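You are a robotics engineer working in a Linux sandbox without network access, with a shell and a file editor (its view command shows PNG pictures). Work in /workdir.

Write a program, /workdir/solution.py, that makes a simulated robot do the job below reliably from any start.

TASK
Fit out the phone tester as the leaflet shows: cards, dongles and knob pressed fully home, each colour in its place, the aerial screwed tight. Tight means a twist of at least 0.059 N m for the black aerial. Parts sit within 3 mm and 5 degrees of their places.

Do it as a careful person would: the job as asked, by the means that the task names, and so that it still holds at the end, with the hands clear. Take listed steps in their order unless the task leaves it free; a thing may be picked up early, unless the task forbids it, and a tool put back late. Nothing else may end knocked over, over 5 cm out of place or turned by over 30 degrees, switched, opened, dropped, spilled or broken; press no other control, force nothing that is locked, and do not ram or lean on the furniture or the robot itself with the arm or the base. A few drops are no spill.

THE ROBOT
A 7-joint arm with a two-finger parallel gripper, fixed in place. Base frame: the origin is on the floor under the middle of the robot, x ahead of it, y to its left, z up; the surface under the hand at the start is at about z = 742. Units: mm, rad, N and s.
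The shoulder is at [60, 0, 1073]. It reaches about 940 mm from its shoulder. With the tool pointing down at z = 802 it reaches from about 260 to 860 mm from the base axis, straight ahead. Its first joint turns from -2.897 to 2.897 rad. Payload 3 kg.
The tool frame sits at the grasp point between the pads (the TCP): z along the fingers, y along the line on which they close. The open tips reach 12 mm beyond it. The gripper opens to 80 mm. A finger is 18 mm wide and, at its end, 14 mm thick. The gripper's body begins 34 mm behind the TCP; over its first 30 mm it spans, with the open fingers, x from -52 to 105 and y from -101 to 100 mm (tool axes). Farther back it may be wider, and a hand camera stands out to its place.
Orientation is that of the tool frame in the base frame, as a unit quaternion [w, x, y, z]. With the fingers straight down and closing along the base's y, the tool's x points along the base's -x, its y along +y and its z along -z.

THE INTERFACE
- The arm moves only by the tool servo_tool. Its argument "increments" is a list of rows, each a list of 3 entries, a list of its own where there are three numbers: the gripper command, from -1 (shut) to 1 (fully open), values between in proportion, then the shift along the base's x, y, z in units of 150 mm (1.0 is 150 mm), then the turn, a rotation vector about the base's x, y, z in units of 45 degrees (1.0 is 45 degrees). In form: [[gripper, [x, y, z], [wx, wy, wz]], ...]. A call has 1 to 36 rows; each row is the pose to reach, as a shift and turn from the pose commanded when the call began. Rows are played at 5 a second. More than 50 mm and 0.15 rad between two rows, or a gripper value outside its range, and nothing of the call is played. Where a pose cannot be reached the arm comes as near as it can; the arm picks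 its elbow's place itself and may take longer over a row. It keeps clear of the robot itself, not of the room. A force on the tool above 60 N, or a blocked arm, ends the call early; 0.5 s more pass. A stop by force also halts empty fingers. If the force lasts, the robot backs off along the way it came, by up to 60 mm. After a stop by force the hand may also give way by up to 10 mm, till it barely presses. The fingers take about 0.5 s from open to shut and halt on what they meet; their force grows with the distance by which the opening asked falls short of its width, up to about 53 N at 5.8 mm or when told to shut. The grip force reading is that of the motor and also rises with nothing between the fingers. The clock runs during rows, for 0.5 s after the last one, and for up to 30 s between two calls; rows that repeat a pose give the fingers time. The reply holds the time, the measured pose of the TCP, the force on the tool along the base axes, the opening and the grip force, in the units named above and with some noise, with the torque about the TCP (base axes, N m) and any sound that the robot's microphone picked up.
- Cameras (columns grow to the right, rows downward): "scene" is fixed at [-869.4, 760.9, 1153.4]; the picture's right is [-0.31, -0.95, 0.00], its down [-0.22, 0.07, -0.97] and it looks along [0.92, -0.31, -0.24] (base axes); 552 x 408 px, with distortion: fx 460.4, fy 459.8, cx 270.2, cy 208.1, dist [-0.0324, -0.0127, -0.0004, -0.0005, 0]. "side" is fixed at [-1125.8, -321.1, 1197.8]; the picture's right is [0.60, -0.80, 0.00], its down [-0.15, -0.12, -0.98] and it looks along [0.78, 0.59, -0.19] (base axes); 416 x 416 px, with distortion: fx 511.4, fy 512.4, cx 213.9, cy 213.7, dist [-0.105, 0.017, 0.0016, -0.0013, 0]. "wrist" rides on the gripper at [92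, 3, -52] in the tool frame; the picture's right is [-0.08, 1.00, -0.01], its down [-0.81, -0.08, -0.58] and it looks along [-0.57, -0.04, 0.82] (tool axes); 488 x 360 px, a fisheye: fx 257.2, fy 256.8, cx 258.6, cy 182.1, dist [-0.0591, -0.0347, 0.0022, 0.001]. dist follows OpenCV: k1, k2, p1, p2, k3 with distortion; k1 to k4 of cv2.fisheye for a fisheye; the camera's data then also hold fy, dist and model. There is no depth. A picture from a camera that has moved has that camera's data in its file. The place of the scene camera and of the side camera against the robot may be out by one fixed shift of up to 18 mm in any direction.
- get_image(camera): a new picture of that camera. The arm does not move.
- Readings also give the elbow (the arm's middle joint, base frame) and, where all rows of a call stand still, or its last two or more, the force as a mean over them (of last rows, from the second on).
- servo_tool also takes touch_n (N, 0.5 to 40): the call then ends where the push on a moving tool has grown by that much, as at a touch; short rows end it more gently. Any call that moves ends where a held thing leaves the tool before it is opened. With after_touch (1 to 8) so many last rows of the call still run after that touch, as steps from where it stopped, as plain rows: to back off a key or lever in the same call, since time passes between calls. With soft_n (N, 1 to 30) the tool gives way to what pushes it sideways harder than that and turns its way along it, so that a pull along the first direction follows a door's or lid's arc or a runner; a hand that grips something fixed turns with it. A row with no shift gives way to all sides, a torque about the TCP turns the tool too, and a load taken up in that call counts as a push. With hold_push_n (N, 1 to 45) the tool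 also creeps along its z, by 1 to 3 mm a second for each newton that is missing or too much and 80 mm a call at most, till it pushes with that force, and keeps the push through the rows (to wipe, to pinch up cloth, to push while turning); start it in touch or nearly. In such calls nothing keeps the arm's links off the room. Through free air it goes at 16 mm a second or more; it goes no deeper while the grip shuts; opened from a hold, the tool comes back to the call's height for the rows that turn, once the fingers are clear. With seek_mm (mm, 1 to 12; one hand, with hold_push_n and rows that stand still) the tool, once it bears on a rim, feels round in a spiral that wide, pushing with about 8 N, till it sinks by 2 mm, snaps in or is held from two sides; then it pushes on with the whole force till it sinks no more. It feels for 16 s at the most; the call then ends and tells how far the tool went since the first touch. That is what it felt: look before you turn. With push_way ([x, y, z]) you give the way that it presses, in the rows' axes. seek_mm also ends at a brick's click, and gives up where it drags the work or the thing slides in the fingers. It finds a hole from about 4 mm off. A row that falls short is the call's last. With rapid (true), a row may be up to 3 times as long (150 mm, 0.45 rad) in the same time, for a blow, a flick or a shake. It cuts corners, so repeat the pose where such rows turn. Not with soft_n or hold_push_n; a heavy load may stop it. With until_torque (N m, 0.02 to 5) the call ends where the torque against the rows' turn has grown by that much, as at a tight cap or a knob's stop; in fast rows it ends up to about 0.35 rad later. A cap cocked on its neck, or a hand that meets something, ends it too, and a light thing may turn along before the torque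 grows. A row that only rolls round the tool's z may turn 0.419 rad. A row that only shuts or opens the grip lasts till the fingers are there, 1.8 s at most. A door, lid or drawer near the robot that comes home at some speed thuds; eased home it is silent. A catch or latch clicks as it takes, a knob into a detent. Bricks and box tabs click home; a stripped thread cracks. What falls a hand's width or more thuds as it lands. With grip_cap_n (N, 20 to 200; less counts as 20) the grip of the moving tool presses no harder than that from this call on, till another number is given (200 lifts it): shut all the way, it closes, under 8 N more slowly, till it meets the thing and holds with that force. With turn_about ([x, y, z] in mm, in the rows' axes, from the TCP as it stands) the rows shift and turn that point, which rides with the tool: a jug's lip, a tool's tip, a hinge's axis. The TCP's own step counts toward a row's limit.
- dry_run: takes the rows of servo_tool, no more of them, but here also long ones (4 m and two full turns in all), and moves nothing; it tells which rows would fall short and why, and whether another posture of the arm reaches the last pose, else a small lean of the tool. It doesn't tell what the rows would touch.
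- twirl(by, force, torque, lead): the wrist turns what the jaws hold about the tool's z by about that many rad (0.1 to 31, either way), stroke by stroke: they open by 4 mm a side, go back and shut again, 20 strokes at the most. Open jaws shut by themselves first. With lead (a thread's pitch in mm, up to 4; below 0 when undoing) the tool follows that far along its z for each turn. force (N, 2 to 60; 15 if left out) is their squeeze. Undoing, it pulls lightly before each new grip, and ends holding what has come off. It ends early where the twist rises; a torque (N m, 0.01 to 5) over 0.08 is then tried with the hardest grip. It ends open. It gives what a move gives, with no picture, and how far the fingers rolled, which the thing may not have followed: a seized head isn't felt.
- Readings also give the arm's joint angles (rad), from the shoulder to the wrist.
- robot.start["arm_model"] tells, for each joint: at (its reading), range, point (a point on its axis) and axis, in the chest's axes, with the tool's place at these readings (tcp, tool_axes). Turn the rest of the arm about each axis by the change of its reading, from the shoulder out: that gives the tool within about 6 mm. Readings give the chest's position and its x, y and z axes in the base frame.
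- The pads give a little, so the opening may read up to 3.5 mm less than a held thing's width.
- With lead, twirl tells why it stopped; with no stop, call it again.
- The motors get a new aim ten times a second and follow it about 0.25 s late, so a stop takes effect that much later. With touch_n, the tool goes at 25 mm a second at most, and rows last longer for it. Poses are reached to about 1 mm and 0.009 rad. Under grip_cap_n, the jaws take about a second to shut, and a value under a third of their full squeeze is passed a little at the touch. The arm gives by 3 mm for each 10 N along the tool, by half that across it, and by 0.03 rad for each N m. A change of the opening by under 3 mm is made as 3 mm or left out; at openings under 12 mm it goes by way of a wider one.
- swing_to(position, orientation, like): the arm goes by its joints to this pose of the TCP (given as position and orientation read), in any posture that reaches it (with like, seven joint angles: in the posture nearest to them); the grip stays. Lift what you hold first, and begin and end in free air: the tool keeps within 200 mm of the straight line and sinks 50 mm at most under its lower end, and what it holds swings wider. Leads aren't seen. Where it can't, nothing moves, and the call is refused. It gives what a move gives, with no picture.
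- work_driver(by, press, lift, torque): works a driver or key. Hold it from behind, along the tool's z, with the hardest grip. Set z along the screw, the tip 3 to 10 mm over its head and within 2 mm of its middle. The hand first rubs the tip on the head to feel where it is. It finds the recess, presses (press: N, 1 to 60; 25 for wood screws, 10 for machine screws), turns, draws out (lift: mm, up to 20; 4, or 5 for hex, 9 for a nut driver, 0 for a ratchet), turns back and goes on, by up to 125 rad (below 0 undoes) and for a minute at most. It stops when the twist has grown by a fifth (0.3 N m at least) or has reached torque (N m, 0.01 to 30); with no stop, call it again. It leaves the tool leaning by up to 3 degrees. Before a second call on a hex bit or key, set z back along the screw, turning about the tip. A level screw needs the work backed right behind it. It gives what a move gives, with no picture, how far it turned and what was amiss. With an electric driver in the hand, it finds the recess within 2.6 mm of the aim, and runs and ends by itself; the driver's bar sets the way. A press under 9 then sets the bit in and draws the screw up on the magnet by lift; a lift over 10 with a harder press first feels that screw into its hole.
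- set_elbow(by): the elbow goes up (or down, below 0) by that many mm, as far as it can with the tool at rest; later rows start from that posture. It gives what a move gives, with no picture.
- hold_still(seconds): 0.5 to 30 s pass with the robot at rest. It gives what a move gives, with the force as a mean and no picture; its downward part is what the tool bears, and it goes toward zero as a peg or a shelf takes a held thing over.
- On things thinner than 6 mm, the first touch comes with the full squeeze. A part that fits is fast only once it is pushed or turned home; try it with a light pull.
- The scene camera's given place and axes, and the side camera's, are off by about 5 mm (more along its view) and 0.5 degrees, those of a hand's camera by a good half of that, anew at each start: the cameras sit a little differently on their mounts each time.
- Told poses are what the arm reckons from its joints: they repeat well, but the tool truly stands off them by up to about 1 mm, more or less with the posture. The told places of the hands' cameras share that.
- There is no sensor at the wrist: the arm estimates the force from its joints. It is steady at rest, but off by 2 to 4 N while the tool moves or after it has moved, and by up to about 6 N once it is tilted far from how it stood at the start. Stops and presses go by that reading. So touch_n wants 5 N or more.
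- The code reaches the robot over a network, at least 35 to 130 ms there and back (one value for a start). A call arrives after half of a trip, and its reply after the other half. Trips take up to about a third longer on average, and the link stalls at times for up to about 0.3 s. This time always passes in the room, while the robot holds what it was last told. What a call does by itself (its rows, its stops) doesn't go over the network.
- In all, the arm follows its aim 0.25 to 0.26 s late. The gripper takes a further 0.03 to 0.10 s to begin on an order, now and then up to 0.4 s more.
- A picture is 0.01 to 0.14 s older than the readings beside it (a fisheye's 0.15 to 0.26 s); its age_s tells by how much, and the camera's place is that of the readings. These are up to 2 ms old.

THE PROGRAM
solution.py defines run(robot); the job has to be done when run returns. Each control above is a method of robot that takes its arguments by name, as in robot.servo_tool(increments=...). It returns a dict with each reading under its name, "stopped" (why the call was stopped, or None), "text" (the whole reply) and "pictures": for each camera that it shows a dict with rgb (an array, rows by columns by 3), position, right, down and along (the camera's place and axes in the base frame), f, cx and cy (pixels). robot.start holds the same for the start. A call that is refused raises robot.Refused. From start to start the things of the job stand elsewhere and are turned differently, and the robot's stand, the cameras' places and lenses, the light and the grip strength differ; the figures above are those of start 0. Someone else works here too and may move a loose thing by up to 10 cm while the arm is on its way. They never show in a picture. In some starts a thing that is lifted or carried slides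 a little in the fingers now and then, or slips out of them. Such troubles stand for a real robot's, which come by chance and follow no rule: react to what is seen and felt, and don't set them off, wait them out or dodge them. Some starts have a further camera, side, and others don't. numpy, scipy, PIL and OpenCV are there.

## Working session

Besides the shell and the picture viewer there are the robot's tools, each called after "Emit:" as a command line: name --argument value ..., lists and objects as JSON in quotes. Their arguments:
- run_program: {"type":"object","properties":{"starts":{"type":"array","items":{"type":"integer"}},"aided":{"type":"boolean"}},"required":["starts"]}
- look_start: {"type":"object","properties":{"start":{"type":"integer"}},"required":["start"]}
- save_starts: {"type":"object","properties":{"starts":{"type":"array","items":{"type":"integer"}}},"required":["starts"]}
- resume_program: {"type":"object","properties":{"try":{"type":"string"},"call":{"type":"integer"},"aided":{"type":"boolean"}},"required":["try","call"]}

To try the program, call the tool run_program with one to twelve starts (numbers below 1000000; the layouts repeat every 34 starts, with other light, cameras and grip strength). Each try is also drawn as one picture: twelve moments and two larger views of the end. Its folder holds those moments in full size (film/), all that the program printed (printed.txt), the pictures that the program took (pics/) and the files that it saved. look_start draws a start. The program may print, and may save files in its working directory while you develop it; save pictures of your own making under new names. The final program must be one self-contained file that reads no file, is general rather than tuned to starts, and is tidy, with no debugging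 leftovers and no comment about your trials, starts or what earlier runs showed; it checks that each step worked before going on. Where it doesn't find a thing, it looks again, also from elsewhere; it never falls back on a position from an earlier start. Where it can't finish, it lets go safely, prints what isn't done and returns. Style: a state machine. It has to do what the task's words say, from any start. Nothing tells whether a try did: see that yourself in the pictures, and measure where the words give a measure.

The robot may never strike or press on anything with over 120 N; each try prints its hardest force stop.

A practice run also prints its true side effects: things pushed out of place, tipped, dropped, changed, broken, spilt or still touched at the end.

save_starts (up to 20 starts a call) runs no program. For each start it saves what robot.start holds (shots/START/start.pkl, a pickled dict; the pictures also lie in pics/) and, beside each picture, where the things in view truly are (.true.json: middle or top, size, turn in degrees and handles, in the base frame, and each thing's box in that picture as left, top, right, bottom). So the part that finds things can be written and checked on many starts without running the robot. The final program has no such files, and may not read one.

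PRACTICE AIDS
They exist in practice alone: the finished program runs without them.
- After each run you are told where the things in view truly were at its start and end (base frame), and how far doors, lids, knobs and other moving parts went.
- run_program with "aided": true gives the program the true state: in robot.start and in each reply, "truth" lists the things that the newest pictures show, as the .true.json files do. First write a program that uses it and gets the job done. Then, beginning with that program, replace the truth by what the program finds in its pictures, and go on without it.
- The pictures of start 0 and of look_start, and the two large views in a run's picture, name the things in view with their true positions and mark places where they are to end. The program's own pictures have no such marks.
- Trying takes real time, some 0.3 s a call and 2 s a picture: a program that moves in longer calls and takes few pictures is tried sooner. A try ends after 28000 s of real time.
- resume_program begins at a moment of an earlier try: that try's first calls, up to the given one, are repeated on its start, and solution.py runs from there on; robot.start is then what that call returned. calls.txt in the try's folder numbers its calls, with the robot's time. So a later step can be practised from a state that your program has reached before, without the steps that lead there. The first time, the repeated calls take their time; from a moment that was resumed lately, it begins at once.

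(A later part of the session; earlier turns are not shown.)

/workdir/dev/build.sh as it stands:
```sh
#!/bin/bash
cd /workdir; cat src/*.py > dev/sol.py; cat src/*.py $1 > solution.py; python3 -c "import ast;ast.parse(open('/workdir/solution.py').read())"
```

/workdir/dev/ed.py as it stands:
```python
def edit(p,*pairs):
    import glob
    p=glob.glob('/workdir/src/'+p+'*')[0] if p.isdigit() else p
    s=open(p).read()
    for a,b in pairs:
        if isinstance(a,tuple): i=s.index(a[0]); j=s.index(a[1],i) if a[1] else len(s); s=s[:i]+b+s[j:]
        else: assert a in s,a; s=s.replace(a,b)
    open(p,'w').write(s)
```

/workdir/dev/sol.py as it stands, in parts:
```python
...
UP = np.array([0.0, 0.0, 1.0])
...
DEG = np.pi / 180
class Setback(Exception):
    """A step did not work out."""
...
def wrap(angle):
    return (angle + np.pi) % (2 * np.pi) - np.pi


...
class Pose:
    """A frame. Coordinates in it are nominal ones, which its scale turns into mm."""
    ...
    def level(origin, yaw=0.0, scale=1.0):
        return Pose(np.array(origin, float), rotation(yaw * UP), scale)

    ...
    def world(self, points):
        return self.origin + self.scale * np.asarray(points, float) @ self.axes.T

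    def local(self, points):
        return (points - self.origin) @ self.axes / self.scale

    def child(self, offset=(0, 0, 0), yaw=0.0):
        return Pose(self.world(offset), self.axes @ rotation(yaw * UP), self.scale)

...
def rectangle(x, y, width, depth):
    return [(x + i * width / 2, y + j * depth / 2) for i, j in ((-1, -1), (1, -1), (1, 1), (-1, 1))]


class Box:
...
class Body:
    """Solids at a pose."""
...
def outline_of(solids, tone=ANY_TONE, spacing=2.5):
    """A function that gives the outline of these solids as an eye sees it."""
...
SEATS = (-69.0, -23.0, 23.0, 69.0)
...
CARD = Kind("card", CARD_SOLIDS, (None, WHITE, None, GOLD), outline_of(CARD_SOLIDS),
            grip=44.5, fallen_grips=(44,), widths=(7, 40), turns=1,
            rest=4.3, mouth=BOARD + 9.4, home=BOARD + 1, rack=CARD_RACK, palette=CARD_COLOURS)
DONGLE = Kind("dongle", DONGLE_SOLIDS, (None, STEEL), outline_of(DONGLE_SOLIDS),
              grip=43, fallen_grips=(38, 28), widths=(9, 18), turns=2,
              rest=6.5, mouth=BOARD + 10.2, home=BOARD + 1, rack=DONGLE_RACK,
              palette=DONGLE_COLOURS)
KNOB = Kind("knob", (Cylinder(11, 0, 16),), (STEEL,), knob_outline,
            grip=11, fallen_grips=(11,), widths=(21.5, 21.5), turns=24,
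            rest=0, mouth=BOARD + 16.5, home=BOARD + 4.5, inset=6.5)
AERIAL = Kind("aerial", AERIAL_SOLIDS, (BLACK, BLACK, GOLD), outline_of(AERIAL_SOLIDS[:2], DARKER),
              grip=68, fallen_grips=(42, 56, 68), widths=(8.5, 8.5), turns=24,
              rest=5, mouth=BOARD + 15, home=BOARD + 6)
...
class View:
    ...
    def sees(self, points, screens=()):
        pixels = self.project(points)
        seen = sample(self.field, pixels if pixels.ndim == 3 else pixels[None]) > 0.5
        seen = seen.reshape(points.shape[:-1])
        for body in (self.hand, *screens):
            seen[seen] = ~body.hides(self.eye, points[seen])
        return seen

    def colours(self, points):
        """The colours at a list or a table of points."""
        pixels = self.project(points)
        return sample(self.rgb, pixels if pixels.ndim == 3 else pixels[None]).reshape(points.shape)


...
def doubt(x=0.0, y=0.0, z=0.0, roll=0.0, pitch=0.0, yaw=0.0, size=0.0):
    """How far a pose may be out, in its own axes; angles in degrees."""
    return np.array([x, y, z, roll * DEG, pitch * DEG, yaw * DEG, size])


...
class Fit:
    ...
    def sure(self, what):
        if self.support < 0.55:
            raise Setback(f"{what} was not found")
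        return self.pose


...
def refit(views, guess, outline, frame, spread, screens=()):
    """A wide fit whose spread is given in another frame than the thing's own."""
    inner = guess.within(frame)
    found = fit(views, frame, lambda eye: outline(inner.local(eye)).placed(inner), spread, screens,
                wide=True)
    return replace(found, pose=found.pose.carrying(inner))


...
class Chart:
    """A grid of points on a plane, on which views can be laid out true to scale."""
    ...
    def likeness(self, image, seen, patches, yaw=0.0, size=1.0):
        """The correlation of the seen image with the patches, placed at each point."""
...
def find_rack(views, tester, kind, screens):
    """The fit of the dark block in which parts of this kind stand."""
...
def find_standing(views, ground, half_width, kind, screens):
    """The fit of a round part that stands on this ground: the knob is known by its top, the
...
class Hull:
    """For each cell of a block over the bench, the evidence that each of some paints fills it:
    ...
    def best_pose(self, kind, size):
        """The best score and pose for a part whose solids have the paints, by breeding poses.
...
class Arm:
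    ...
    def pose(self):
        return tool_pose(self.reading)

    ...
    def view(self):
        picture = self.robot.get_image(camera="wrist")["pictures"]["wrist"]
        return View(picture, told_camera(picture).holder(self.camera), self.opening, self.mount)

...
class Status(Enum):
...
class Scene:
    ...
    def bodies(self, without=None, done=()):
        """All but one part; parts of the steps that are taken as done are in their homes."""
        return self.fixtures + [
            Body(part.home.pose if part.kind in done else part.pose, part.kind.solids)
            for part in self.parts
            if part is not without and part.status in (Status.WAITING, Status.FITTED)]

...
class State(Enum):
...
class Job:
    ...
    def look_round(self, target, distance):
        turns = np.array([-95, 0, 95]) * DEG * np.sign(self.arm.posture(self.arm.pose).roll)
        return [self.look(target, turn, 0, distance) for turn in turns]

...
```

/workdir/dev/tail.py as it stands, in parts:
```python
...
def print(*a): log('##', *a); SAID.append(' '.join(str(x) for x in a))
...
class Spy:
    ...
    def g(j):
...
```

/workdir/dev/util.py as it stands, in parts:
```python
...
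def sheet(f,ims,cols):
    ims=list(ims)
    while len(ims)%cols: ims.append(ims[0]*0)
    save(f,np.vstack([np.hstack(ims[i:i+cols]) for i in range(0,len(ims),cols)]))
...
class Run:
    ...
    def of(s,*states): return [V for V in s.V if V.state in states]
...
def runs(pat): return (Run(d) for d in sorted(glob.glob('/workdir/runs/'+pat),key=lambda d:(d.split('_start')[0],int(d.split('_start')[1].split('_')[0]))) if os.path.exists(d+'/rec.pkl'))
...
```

View /workdir/v/a.png

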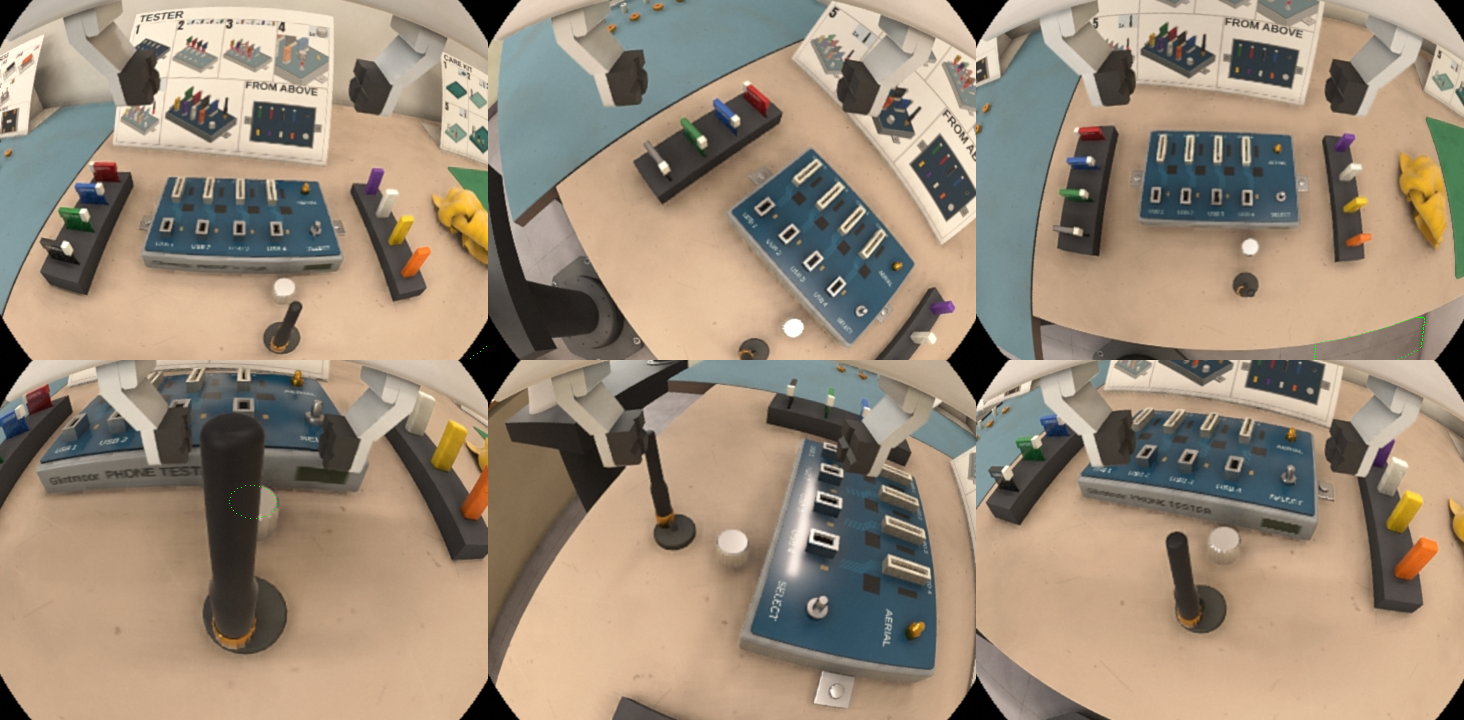

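```bash
cd /workdir/dev; python3 - <<'E'
from ed import edit
edit('20',("        Box((-55, 55), (-55, 55), (-260, -100)))","        Box((-55, 55), (-55, 55), (-260, -100)),\n        Box((0, 70), (-14, 14), (-125, -75)), Box((70, 100), (-14, 14), (-100, -58)))"))
edit('30',('''    support: float   # the share of the visible outline that lies on edges of the pictures
''','''    visible: int     # points of the outline,
    support: float   # and the share of them that lie on edges of the pictures
'''),("    return Fit(pose, hits / max(sum(len(trace.pixels) for trace in traces), 15), traces)","    visible = sum(len(trace.pixels) for trace in traces)\n    return Fit(pose, visible, hits / max(visible, 15), traces)"))
edit('40',("chart.likeness(shade, seen.any(axis=0), patches, yaw) for yaw in yaws]","chart.likeness(shade, seen.sum(axis=0) > 2, patches, yaw) for yaw in yaws]"),
("def lattice",'''def find_part(views, ground, half_width, part, bodies):
    """The fit of a part at any pose, within so far of a spot on the bench."""
    if part.kind is KNOB:
        found = find_standing(views, ground, half_width, KNOB, bodies)
        if found.support > 0.6:
            return found
    hull = Hull(views, ground.origin, half_width, 1 + half_width / 120, part.paints, bodies)
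    _, rough = hull.best_pose(part.kind, ground.scale)
    return refit(views, rough, outline_of(part.kind.solids), Pose.level(rough.world(part.kind.middle)),
                 doubt(1, 1, 1, 2, 2, 2), bodies)


def lattice'''))
edit('50',("[1]) > 50:","[1]) > 70:"))
edit('70',("        elif not self.setbacks[part]:","        elif found.visible > 20 and not self.setbacks[part]:"),
(("        part, tester = self.part, self.scene.tester\n        all_over","    def pick"),'''        part, tester, bodies = self.part, self.scene.tester, self.scene.bodies()

        def ground(point):
            return replace(tester, origin=np.append(point[:2], tester.origin[2]))

        all_over = [tester.world((x, -30, 0)) for x in (-150, 150)]
        for aims, distance, half_width in (([part.pose.origin], 290, 160), (all_over, 360, 380)):
            views = [view for aim in aims for view in self.look_round(ground(aim).origin, distance)]
            rough = find_part(views, ground(np.mean(aims, axis=0)), half_width, part, bodies)
            middle = rough.pose.world(part.kind.middle)
            found = find_part(views + self.look_round(middle, 190), ground(middle), 65, part, bodies)
            self.note = rough.support, found.support
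            if found.support > 0.45:
                part.pose, part.status = found.pose, Status.WAITING
                return State.CHOOSE
        raise Setback("it was not found")

'''))
E
./build.sh dev/tail.py; cat > t9.py <<'E'
from util import *
for R in runs(sys.argv[1]):
    S=R.of('SURVEY','INVENTORY')[:8]; T=R.tester; o=[]; B=S[-1].bodies; t=time.time()
    for k in (CARD,DONGLE):
        f=find_rack(S,T,k,B); o+=[(T.local(f.pose.origin)*T.scale).round(1)[:2],round(wrap(f.pose.yaw-T.yaw)/DEG,1),round(f.support,2)]
        B+=[Body(f.pose,k.rack)]+[Body(f.pose.child((0,y,k.rest)),k.solids) for y in SEATS]
    for k in (KNOB,AERIAL):
        f=find_standing(S,T.child(k.rest*UP),380,k,B); o+=[k.name,(f.pose.origin-R.truth0[k.name]['centre'])[:2].round(1),round(f.support,2),f.visible]
    print(R.name,*o,round(time.time()-t))
E
python3 t9.py '019_*'
```

```text
019_start3 [-190.5  -20. ] -0.1 1.0 [180.1 -19.8] -0.1 1.0 knob [-0.7 -0.5] 0.86 120 aerial [0.1 0.7] 0.84 387 23
019_start7 [-190.6  -19.9] -0.0 1.0 [180.  -19.7] 0.0 1.0 knob [-0.9 -0.5] 0.82 203 aerial [-0.2  0.4] 0.87 389 25
019_start23 [-190.5  -20. ] -0.0 1.0 [180.1 -19.8] -0.0 1.0 knob [-0.3  0.3] 0.9 210 aerial [-0.1 -0.5] 0.9 436 25
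019_start24 [ 228.1 -258. ] -89.9 0.62 [180.6 -19.6] 0.0 0.99 knob [-1.2  0. ] 0.87 210 aerial [-0.4  0.1] 0.83 316 23
```

```bash
cd /workdir/dev; cat > t22.py <<'E'
from util import *
import sol
R=next(runs('019_start24')); S=R.of('SURVEY','INVENTORY')[:8]; T=R.tester; B=S[-1].bodies
f0=sol.fit
def f1(v,g,*a,**k):
    r=f0(v,g,*a,**k); print(T.local(g.origin),round(wrap(g.yaw-T.yaw)/DEG),T.local(r.pose.origin),round(wrap(r.pose.yaw-T.yaw)/DEG,1),r.support,r.visible); return r
sol.fit=f1
f=find_rack(S,T,CARD,B)
E
python3 t22.py
```

```text
[163. -23.   0.] 0 [176.4 -22.2   0. ] -3.6 0.2018348623853211 327
[-164.  -20.    0.] 0 [-178.75  -19.72    0.  ] 4.5 0.44884488448844884 303
[-128. -227.    0.] -90 [-128.75 -242.72    0.  ] -83.4 0.128 125
[ 229. -242.    0.] -90 [ 219.65 -248.4     0.  ] -89.9 0.6222222222222222 135
[  4. 109.   0.] 80 [ 14.14 109.27   0.  ] 76.2 0.14195583596214512 317
```

```bash
cd /workdir/dev; cat > t22.py <<'E'
from util import *
R=next(runs('019_start24')); views=R.of('SURVEY','INVENTORY')[:8]; tester=R.tester; screens=views[-1].bodies; kind=CARD
width, depth, height = 2 * kind.rack[0].half
patches = [(rectangle(0, 0, width + 24, depth + 24), 1), (rectangle(0, 0, width, depth), 0)]
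chart = Chart(tester.child((0, 0, height - 4)), 380, 260, 3)
seen = np.array([view.sees(chart.points, screens) for view in views])
shades = np.array([view.colours(chart.points).min(axis=2) for view in views])
shade = (shades * seen).sum(axis=0) / np.maximum(seen.sum(axis=0), 1)
L=chart.likeness(shade, seen.sum(axis=0) > 2, patches, 0); print(tester.scale)
sheet('../v/a.png',[cv2.resize(np.dstack([np.clip(a,0,255)[::-1]]*3).astype(np.uint8),None,fx=2.5,fy=2.5) for a in (shade,L*255)],2)
E
python3 t22.py
```

```text
1.0384839364814933
```

View /workdir/v/a.png

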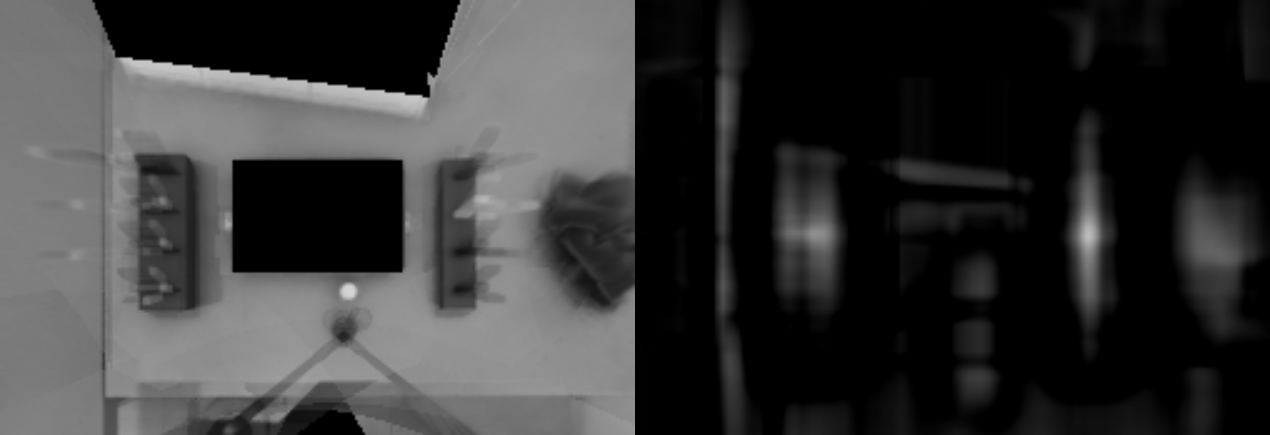

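```bash
cd /workdir/dev; python3 - <<'E'
from ed import edit
edit('40',("width + 24, depth + 24","width + 50, depth + 30"),("DARKER, 5), doubt(4, 4, yaw=2)","DARKER, 5), doubt(9, 4, yaw=2)"),("height - 4)), 380, 260, 3)","height - 4)), 350, 210, 3)"))
edit('30',("    def sure(self, what):\n        if self.support < 0.55:","    def sure(self, what, least_support=0.7):\n        if self.support < least_support:"))
edit('70',('found.sure(f"the {kind.name}")','found.sure(f"the {kind.name}", 0.55)'))
E
./build.sh dev/tail.py; python3 t9.py '019_start2*'
```

```text
019_start23 [-190.5  -20. ] -0.0 1.0 [180.1 -19.8] -0.0 1.0 knob [-0.3  0.3] 0.9 210 aerial [-0.1 -0.5] 0.9 436 25
019_start24 [-191.1  -20.2] 0.1 0.98 [180.6 -19.5] 0.0 0.99 knob [-1.2  0. ] 0.87 210 aerial [-0.4  0.1] 0.83 316 22
```

Emit:
run_program --starts '[7,23,24,3]' --aided true

```text
start 7: the program ran to its end; ended at 469 s after 541 calls; force stops 0; side effects: none; picture: runs/020_start7/film.png
truly, at the start (base frame, mm): green test card middle [183.0, 633.0, 773.0], turned 94.0 degrees; red test card middle [180.0, 677.0, 773.0], turned -86.0 degrees; black test card middle [190.0, 544.0, 773.0], turned 94.0 degrees; blue test card middle [187.0, 589.0, 773.0], turned 94.0 degrees; yellow dongle middle [559.0, 571.0, 776.0], turned -86.0 degrees; orange dongle middle [552.0, 660.0, 776.0], turned 94.0 degrees; white dongle middle [556.0, 615.0, 776.0], turned -86.0 degrees; purple dongle middle [549.0, 705.0, 776.0], turned 94.0 degrees; black aerial middle [418.0, 507.0, 788.0], turned 4.0 degrees; silver knob middle [615.0, 688.0, 753.0], turned -29.0 degrees
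truly, at the end (base frame, mm): green test card middle [297.0, 668.0, 796.0], turned 4.0 degrees; red test card middle [332.0, 671.0, 796.0], turned 4.0 degrees; black test card middle [367.0, 673.0, 796.0], turned 4.0 degrees; blue test card middle [402.0, 676.0, 796.0], turned 4.0 degrees; yellow dongle middle [301.0, 605.0, 796.0], turned 4.0 degrees; orange dongle middle [337.0, 609.0, 796.0], turned -176.0 degrees; white dongle middle [372.0, 612.0, 796.0], turned -176.0 degrees; purple dongle middle [419.0, 614.0, 783.0], turned 4.0 degrees; black aerial middle [418.0, 507.0, 788.0], turned 4.0 degrees; silver knob middle [615.0, 688.0, 753.0], turned -28.0 degrees; tester leaflet middle [356.0, 930.0, 888.0], turned -11.0 degrees; duster middle [724.0, 651.0, 767.0], its own corners [[756.0, 664.0, 746.0], [690.0, 732.0, 747.0], [744.0, 723.0, 767.0], [758.0, 552.0, 746.0]], 19% lying open
7 setbacks;  ['Not done: purple dongle, knob, aerial.']

start 23: the program ran to its end; ended at 533 s after 297 calls; force stops 0; side effects: none; picture: runs/020_start23/film.png
truly, at the start (base frame, mm): green test card middle [497.0, 554.0, 763.0], turned 59.0 degrees; red test card middle [450.0, 474.0, 763.0], turned 59.0 degrees; black test card middle [521.0, 594.0, 763.0], turned -121.0 degrees; blue test card middle [474.0, 515.0, 763.0], turned 59.0 degrees; yellow dongle middle [792.0, 326.0, 766.0], turned 59.0 degrees; orange dongle middle [816.0, 366.0, 766.0], turned 59.0 degrees; white dongle middle [839.0, 406.0, 766.0], turned -121.0 degrees; purple dongle middle [768.0, 286.0, 766.0], turned -121.0 degrees; black aerial middle [618.0, 317.0, 779.0], turned -31.0 degrees; silver knob middle [686.0, 346.0, 742.0], turned -81.0 degrees
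truly, at the end (base frame, mm): green test card middle [609.0, 519.0, 787.0], turned -31.0 degrees; red test card middle [639.0, 500.0, 788.0], turned -31.0 degrees; black test card middle [671.0, 483.0, 786.0], turned -31.0 degrees; blue test card middle [702.0, 465.0, 787.0], turned -31.0 degrees; yellow dongle middle [792.0, 326.0, 766.0], turned 59.0 degrees; orange dongle middle [816.0, 366.0, 766.0], turned 59.0 degrees; white dongle middle [839.0, 406.0, 766.0], turned -121.0 degrees; purple dongle middle [768.0, 286.0, 766.0], turned -121.0 degrees; black aerial middle [618.0, 317.0, 779.0], turned -31.0 degrees; silver knob middle [686.0, 346.0, 742.0], turned -81.0 degrees; tester leaflet middle [861.0, 640.0, 864.0], turned -11.0 degrees; duster middle [951.0, 260.0, 755.0], its own corners [[985.0, 253.0, 735.0], [969.0, 346.0, 736.0], [1009.0, 308.0, 755.0], [923.0, 159.0, 735.0]], 19% lying open
7 setbacks;  ['Not done: red card, yellow dongle, orange dongle, white dongle, purple dongle, knob, aerial.']

start 24: the program ran to its end; ended at 626 s after 296 calls; force stops 0; side effects: none; picture: runs/020_start24/film.png
truly, at the start (base frame, mm): green test card middle [55.0, 566.0, 771.0], turned -86.0 degrees; red test card middle [49.0, 660.0, 771.0], turned 94.0 degrees; black test card middle [58.0, 517.0, 771.0], turned -86.0 degrees; blue test card middle [52.0, 612.0, 771.0], turned -86.0 degrees; yellow dongle middle [424.0, 588.0, 774.0], turned 94.0 degrees; purple dongle middle [418.0, 683.0, 774.0], turned 94.0 degrees; white dongle middle [421.0, 636.0, 774.0], turned -86.0 degrees; orange dongle middle [427.0, 541.0, 774.0], turned -86.0 degrees; black aerial middle [282.0, 474.0, 787.0], turned -2.0 degrees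; silver knob middle [287.0, 531.0, 750.0], turned 27.0 degrees
truly, at the end (base frame, mm): green test card middle [162.0, 647.0, 796.0], turned 4.0 degrees; red test card middle [199.0, 650.0, 795.0], turned 4.0 degrees; black test card middle [236.0, 652.0, 795.0], turned 4.0 degrees; blue test card middle [273.0, 653.0, 796.0], turned 4.0 degrees; yellow dongle middle [166.0, 580.0, 795.0], turned 4.0 degrees; purple dongle middle [203.0, 583.0, 796.0], turned 4.0 degrees; white dongle middle [240.0, 585.0, 795.0], turned -176.0 degrees; orange dongle middle [278.0, 587.0, 795.0], turned -176.0 degrees; black aerial middle [316.0, 663.0, 815.0], turned -133.0 degrees; silver knob middle [320.0, 595.0, 781.0], turned 102.0 degrees; tester leaflet middle [182.0, 872.0, 865.0], turned -4.0 degrees; duster middle [593.0, 624.0, 763.0], its own corners [[625.0, 636.0, 743.0], [560.0, 705.0, 743.0], [613.0, 696.0, 763.0], [626.0, 524.0, 743.0]], 19% lying open
1 setbacks;  ['The tester is fitted out.']

start 3: the program ran to its end; ended at 631 s after 367 calls; force stops 0; side effects: none; picture: runs/020_start3/film.png
truly, at the start (base frame, mm): green test card middle [109.0, 578.0, 764.0], turned 92.0 degrees; red test card middle [110.0, 535.0, 764.0], turned -88.0 degrees; black test card middle [108.0, 621.0, 764.0], turned -88.0 degrees; blue test card middle [112.0, 491.0, 764.0], turned -88.0 degrees; yellow dongle middle [477.0, 632.0, 766.0], turned 92.0 degrees; purple dongle middle [480.0, 546.0, 766.0], turned 92.0 degrees; white dongle middle [481.0, 503.0, 766.0], turned 92.0 degrees; orange dongle middle [479.0, 589.0, 766.0], turned 92.0 degrees; black aerial middle [338.0, 443.0, 778.0], turned 2.0 degrees; silver knob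 middle [543.0, 479.0, 745.0], turned 60.0 degrees
truly, at the end (base frame, mm): green test card middle [227.0, 608.0, 785.0], turned 2.0 degrees; red test card middle [260.0, 609.0, 786.0], turned 2.0 degrees; black test card middle [294.0, 610.0, 785.0], turned 2.0 degrees; blue test card middle [328.0, 611.0, 785.0], turned 2.0 degrees; yellow dongle middle [228.0, 547.0, 786.0], turned 2.0 degrees; purple dongle middle [262.0, 548.0, 786.0], turned 3.0 degrees; white dongle middle [296.0, 550.0, 785.0], turned 2.0 degrees; orange dongle middle [362.0, 532.0, 770.0], turned -128.0 degrees; black aerial middle [338.0, 443.0, 778.0], turned 2.0 degrees; silver knob middle [543.0, 479.0, 745.0], turned 60.0 degrees; tester leaflet middle [263.0, 839.0, 861.0], turned 6.0 degrees; duster middle [650.0, 574.0, 758.0], its own corners [[682.0, 586.0, 738.0], [619.0, 656.0, 738.0], [673.0, 645.0, 758.0], [680.0, 473.0, 738.0]], 19% lying open
7 setbacks;  ['Not done: orange dongle, knob, aerial.']
```

```bash
cd /workdir/runs; for s in 7 23 24 3; do echo == $s; grep '^#' 020_start$s/log.txt | grep -v 'pitch 0 w [0-9]*  home' | cut -c1-170 | uniq -c | cut -c7- | head -14; done; grep -h seek 020_*/log.txt | sed 's/hold_push_n,seek_mm,push_way//; s/q7.*el -\?[0-9]*//; s/servo  t [0-9.]* \[[^]]*\]//' | cut -c1-260 | awk 'NR%3==0' | head -10
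```

```text
== 7
1 #> plan orange dongle pitch 10 w 18  home cpu 1
1 #> plan purple dongle pitch 30 w 18  home cpu 1
1 #> slid purple dongle [ 5.3 -0.1 -3.9] [ 0.   6.9 -0. ]
1 #> found purple dongle [ 44.3 -34.8  39.1] tilt 110 true (array([-0.8, -0.1,  0.2]), 109) [0.81, 0.87]
1 #> plan knob pitch -35 w 21  (array([ 105., -120.,    0.]), 0) cpu 8
7 ## CARRY knob: there is no free way
1 ## Not done: purple dongle, knob, aerial.
== 23
1 #> slid green card [6.4 0.2 0.9] [0. 6. 0.]
1 #> found green card [-75.1  28.5  53. ] tilt 4 true (array([-0.3, -0.5, -0.6]), 5) [0.84, 0.84]
1 #> slid red card [5.9 0.1 1.4] [0.  5.1 0. ]
1 #> found red card [ 49.1 183.6  87.1] tilt 68 true (array([156.9,  89.8,  33.9]), 5) [0.42, 0.5]
1 ## CHOOSE red card: there is no room to grasp it
1 #> found red card [ 46.7 182.7  90. ] tilt 61 true (array([154.4,  90.3,  36.9]), 5) [0.54, 0.47]
1 ## CHOOSE red card: there is no room to grasp it
1 #> found red card [ 45.7 191.3  85.5] tilt 95 true (array([158. ,  98.3,  32.3]), 5) [0.44, 0.51]
1 ## CHOOSE red card: there is no room to grasp it
1 #> found red card [ 46.8 194.3  82.4] tilt 87 true (array([160.4, 100.3,  29.2]), 5) [0.57, 0.47]
1 ## CHOOSE red card: there is no room to grasp it
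1 #> found red card [ 46.6 189.7  83.3] tilt 96 true (array([157.9,  96.4,  30.1]), 5) [0.45, 0.48]
1 ## CHOOSE red card: there is no room to grasp it
1 #> found red card [ 45.5 190.4  84.9] tilt 95 true (array([157.3,  97.7,  31.7]), 5) [0.47, 0.49]
== 24
1 #> plan knob pitch 0 w 22  (array([ -45., -120.,    0.]), 0) cpu 4
1 #> slid green card [13.2  0.5  1.4] [-0.  13.8  0. ]
1 ## INSERT green card: it did not go in
1 #> slid green card [-13.1   0.4  -1.1] [  0.  -13.5  -0. ]
1 ## The tester is fitted out.
== 3
1 ## CARRY orange dongle: it slipped out of the fingers
1 #> found orange dongle [140.3  17.7   4.5] tilt 91 true (array([ 0.6,  0.8, -0.6]), 90) [0.93, 0.8]
1 #> plan orange dongle pitch -65 w 17 shallow home cpu 2
1 ## PICK orange dongle: there is no free way
1 #> found orange dongle [140.1  17.4   4.6] tilt 93 true (array([ 0.5,  0.6, -0.6]), 90) [0.95, 0.82]
1 ## CHOOSE orange dongle: there is no room to grasp it
1 #> found orange dongle [140.1  17.4   4.7] tilt 92 true (array([ 0.4,  0.6, -0.4]), 90) [0.94, 0.83]
1 ## CHOOSE orange dongle: there is no room to grasp it
1 #> found orange dongle [139.9  17.2   4.7] tilt 91 true (array([ 0.2,  0.4, -0.4]), 90) [0.91, 0.89]
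1 ## CHOOSE orange dongle: there is no room to grasp it
1 #> found orange dongle [140.3  17.3   4.2] tilt 91 true (array([ 0.6,  0.5, -0.9]), 90) [0.95, 0.81]
1 ## CHOOSE orange dongle: there is no room to grasp it
1 #> found orange dongle [131.6  24.    4.3] tilt 89 true (array([-7.7,  6.5, -0.8]), 90) [0.83, 0.75]
1 #> plan orange dongle pitch -70 w 17 shallow home cpu 2
162 INSERT black card  foot[ 0.4 -0.2  0.1] F [-2.  -3.2  6.6] w 6.0  stopped in row 3: it sank and bears again, or is held from two sides {'the tool went since the first touch': [-0.5, -0.6, -5.9], 'heard': 'snap'}
67 INSERT green card  foot[ 0.2 -0.9  1. ] F [-1.1 -0.6  9.4] w 6.6  stopped in row 3: it sank and bears again, or is held from two sides {'the tool went since the first touch': [0.2, -1.2, -5.7], 'heard': 'snap'}
124 INSERT blue card  foot[ 1.  -0.5  0.4] F [-0.5 -0.   8.6] w 6.5  stopped in row 3: it sank and bears again, or is held from two sides {'the tool went since the first touch': [0.6, -1.9, -6.0], 'heard': 'snap'}
193 INSERT white dongle  foot[ 0.7 -0.6  3.6] F [-0.2  0.1  8.5] w 9.3  stopped in row 3: it sank and bears again, or is held from two sides {'the tool went since the first touch': [0.0, -1.9, -1.6]}
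41 INSERT green card  foot[0.2 0.7 0. ] F [ 1.2 -1.2  7.7] w 5.5  stopped in row 3: it sank and bears again, or is held from two sides {'the tool went since the first touch': [0.0, -0.3, -5.7], 'heard': 'snap'}
98 INSERT blue card  foot[-0.1 -0.1  0.3] F [ 1.1 -2.5  7.5] w 5.5  stopped in row 3: it sank and bears again, or is held from two sides {'the tool went since the first touch': [0.0, -1.5, -6.5], 'heard': 'snap'}
167 INSERT white dongle  foot[0.5 0.  4.3] F [-0.7 -2.3  7.3] w 8.4  stopped in row 3: it sank and bears again, or is held from two sides {'the tool went since the first touch': [0.4, 0.6, -1.9]}
142 INSERT orange dongle  foot[0.4 0.1 5. ] F [1.8 0.3 7.8] w 17.5  stopped in row 3: it sank and bears again, or is held from two sides {'the tool went since the first touch': [0.6, 1.4, -0.8]}
```

```bash
cd /workdir; ls; ls src dev; wc -l src/*
```

```text
dev
mont.py
pics
runs
shots
solution.py
src
start0
summ.py
summ2.py
v
dev:
base.py
build.sh
cal20.pkl
cal22.pkl
cal3.pkl
cal8.pkl
cam.py
dims.py
ed.py
exp.py
exp2.py
fit0.py
mkexp.py
par.sh
sheet.py
sim.py
sol.py
t1.py
t10.py
t11.py
t12.py
t13.py
t14.py
t15.py
t16.py
t16b.py
t17.py
t18.py
t19.py
t2.py
t20.py
t21.py
t22.py
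t3.py
t4.py
t5.py
t6.py
t7.py
t8.py
t9.py
tail.py
util.py

src:
00_head.py
10_geometry.py
20_models.py
30_vision.py
40_finders.py
50_arm.py
60_plan.py
70_job.py
   28 src/00_head.py
  249 src/10_geometry.py
  150 src/20_models.py
  272 src/30_vision.py
  245 src/40_finders.py
  163 src/50_arm.py
  217 src/60_plan.py
  336 src/70_job.py
 1660 total
```

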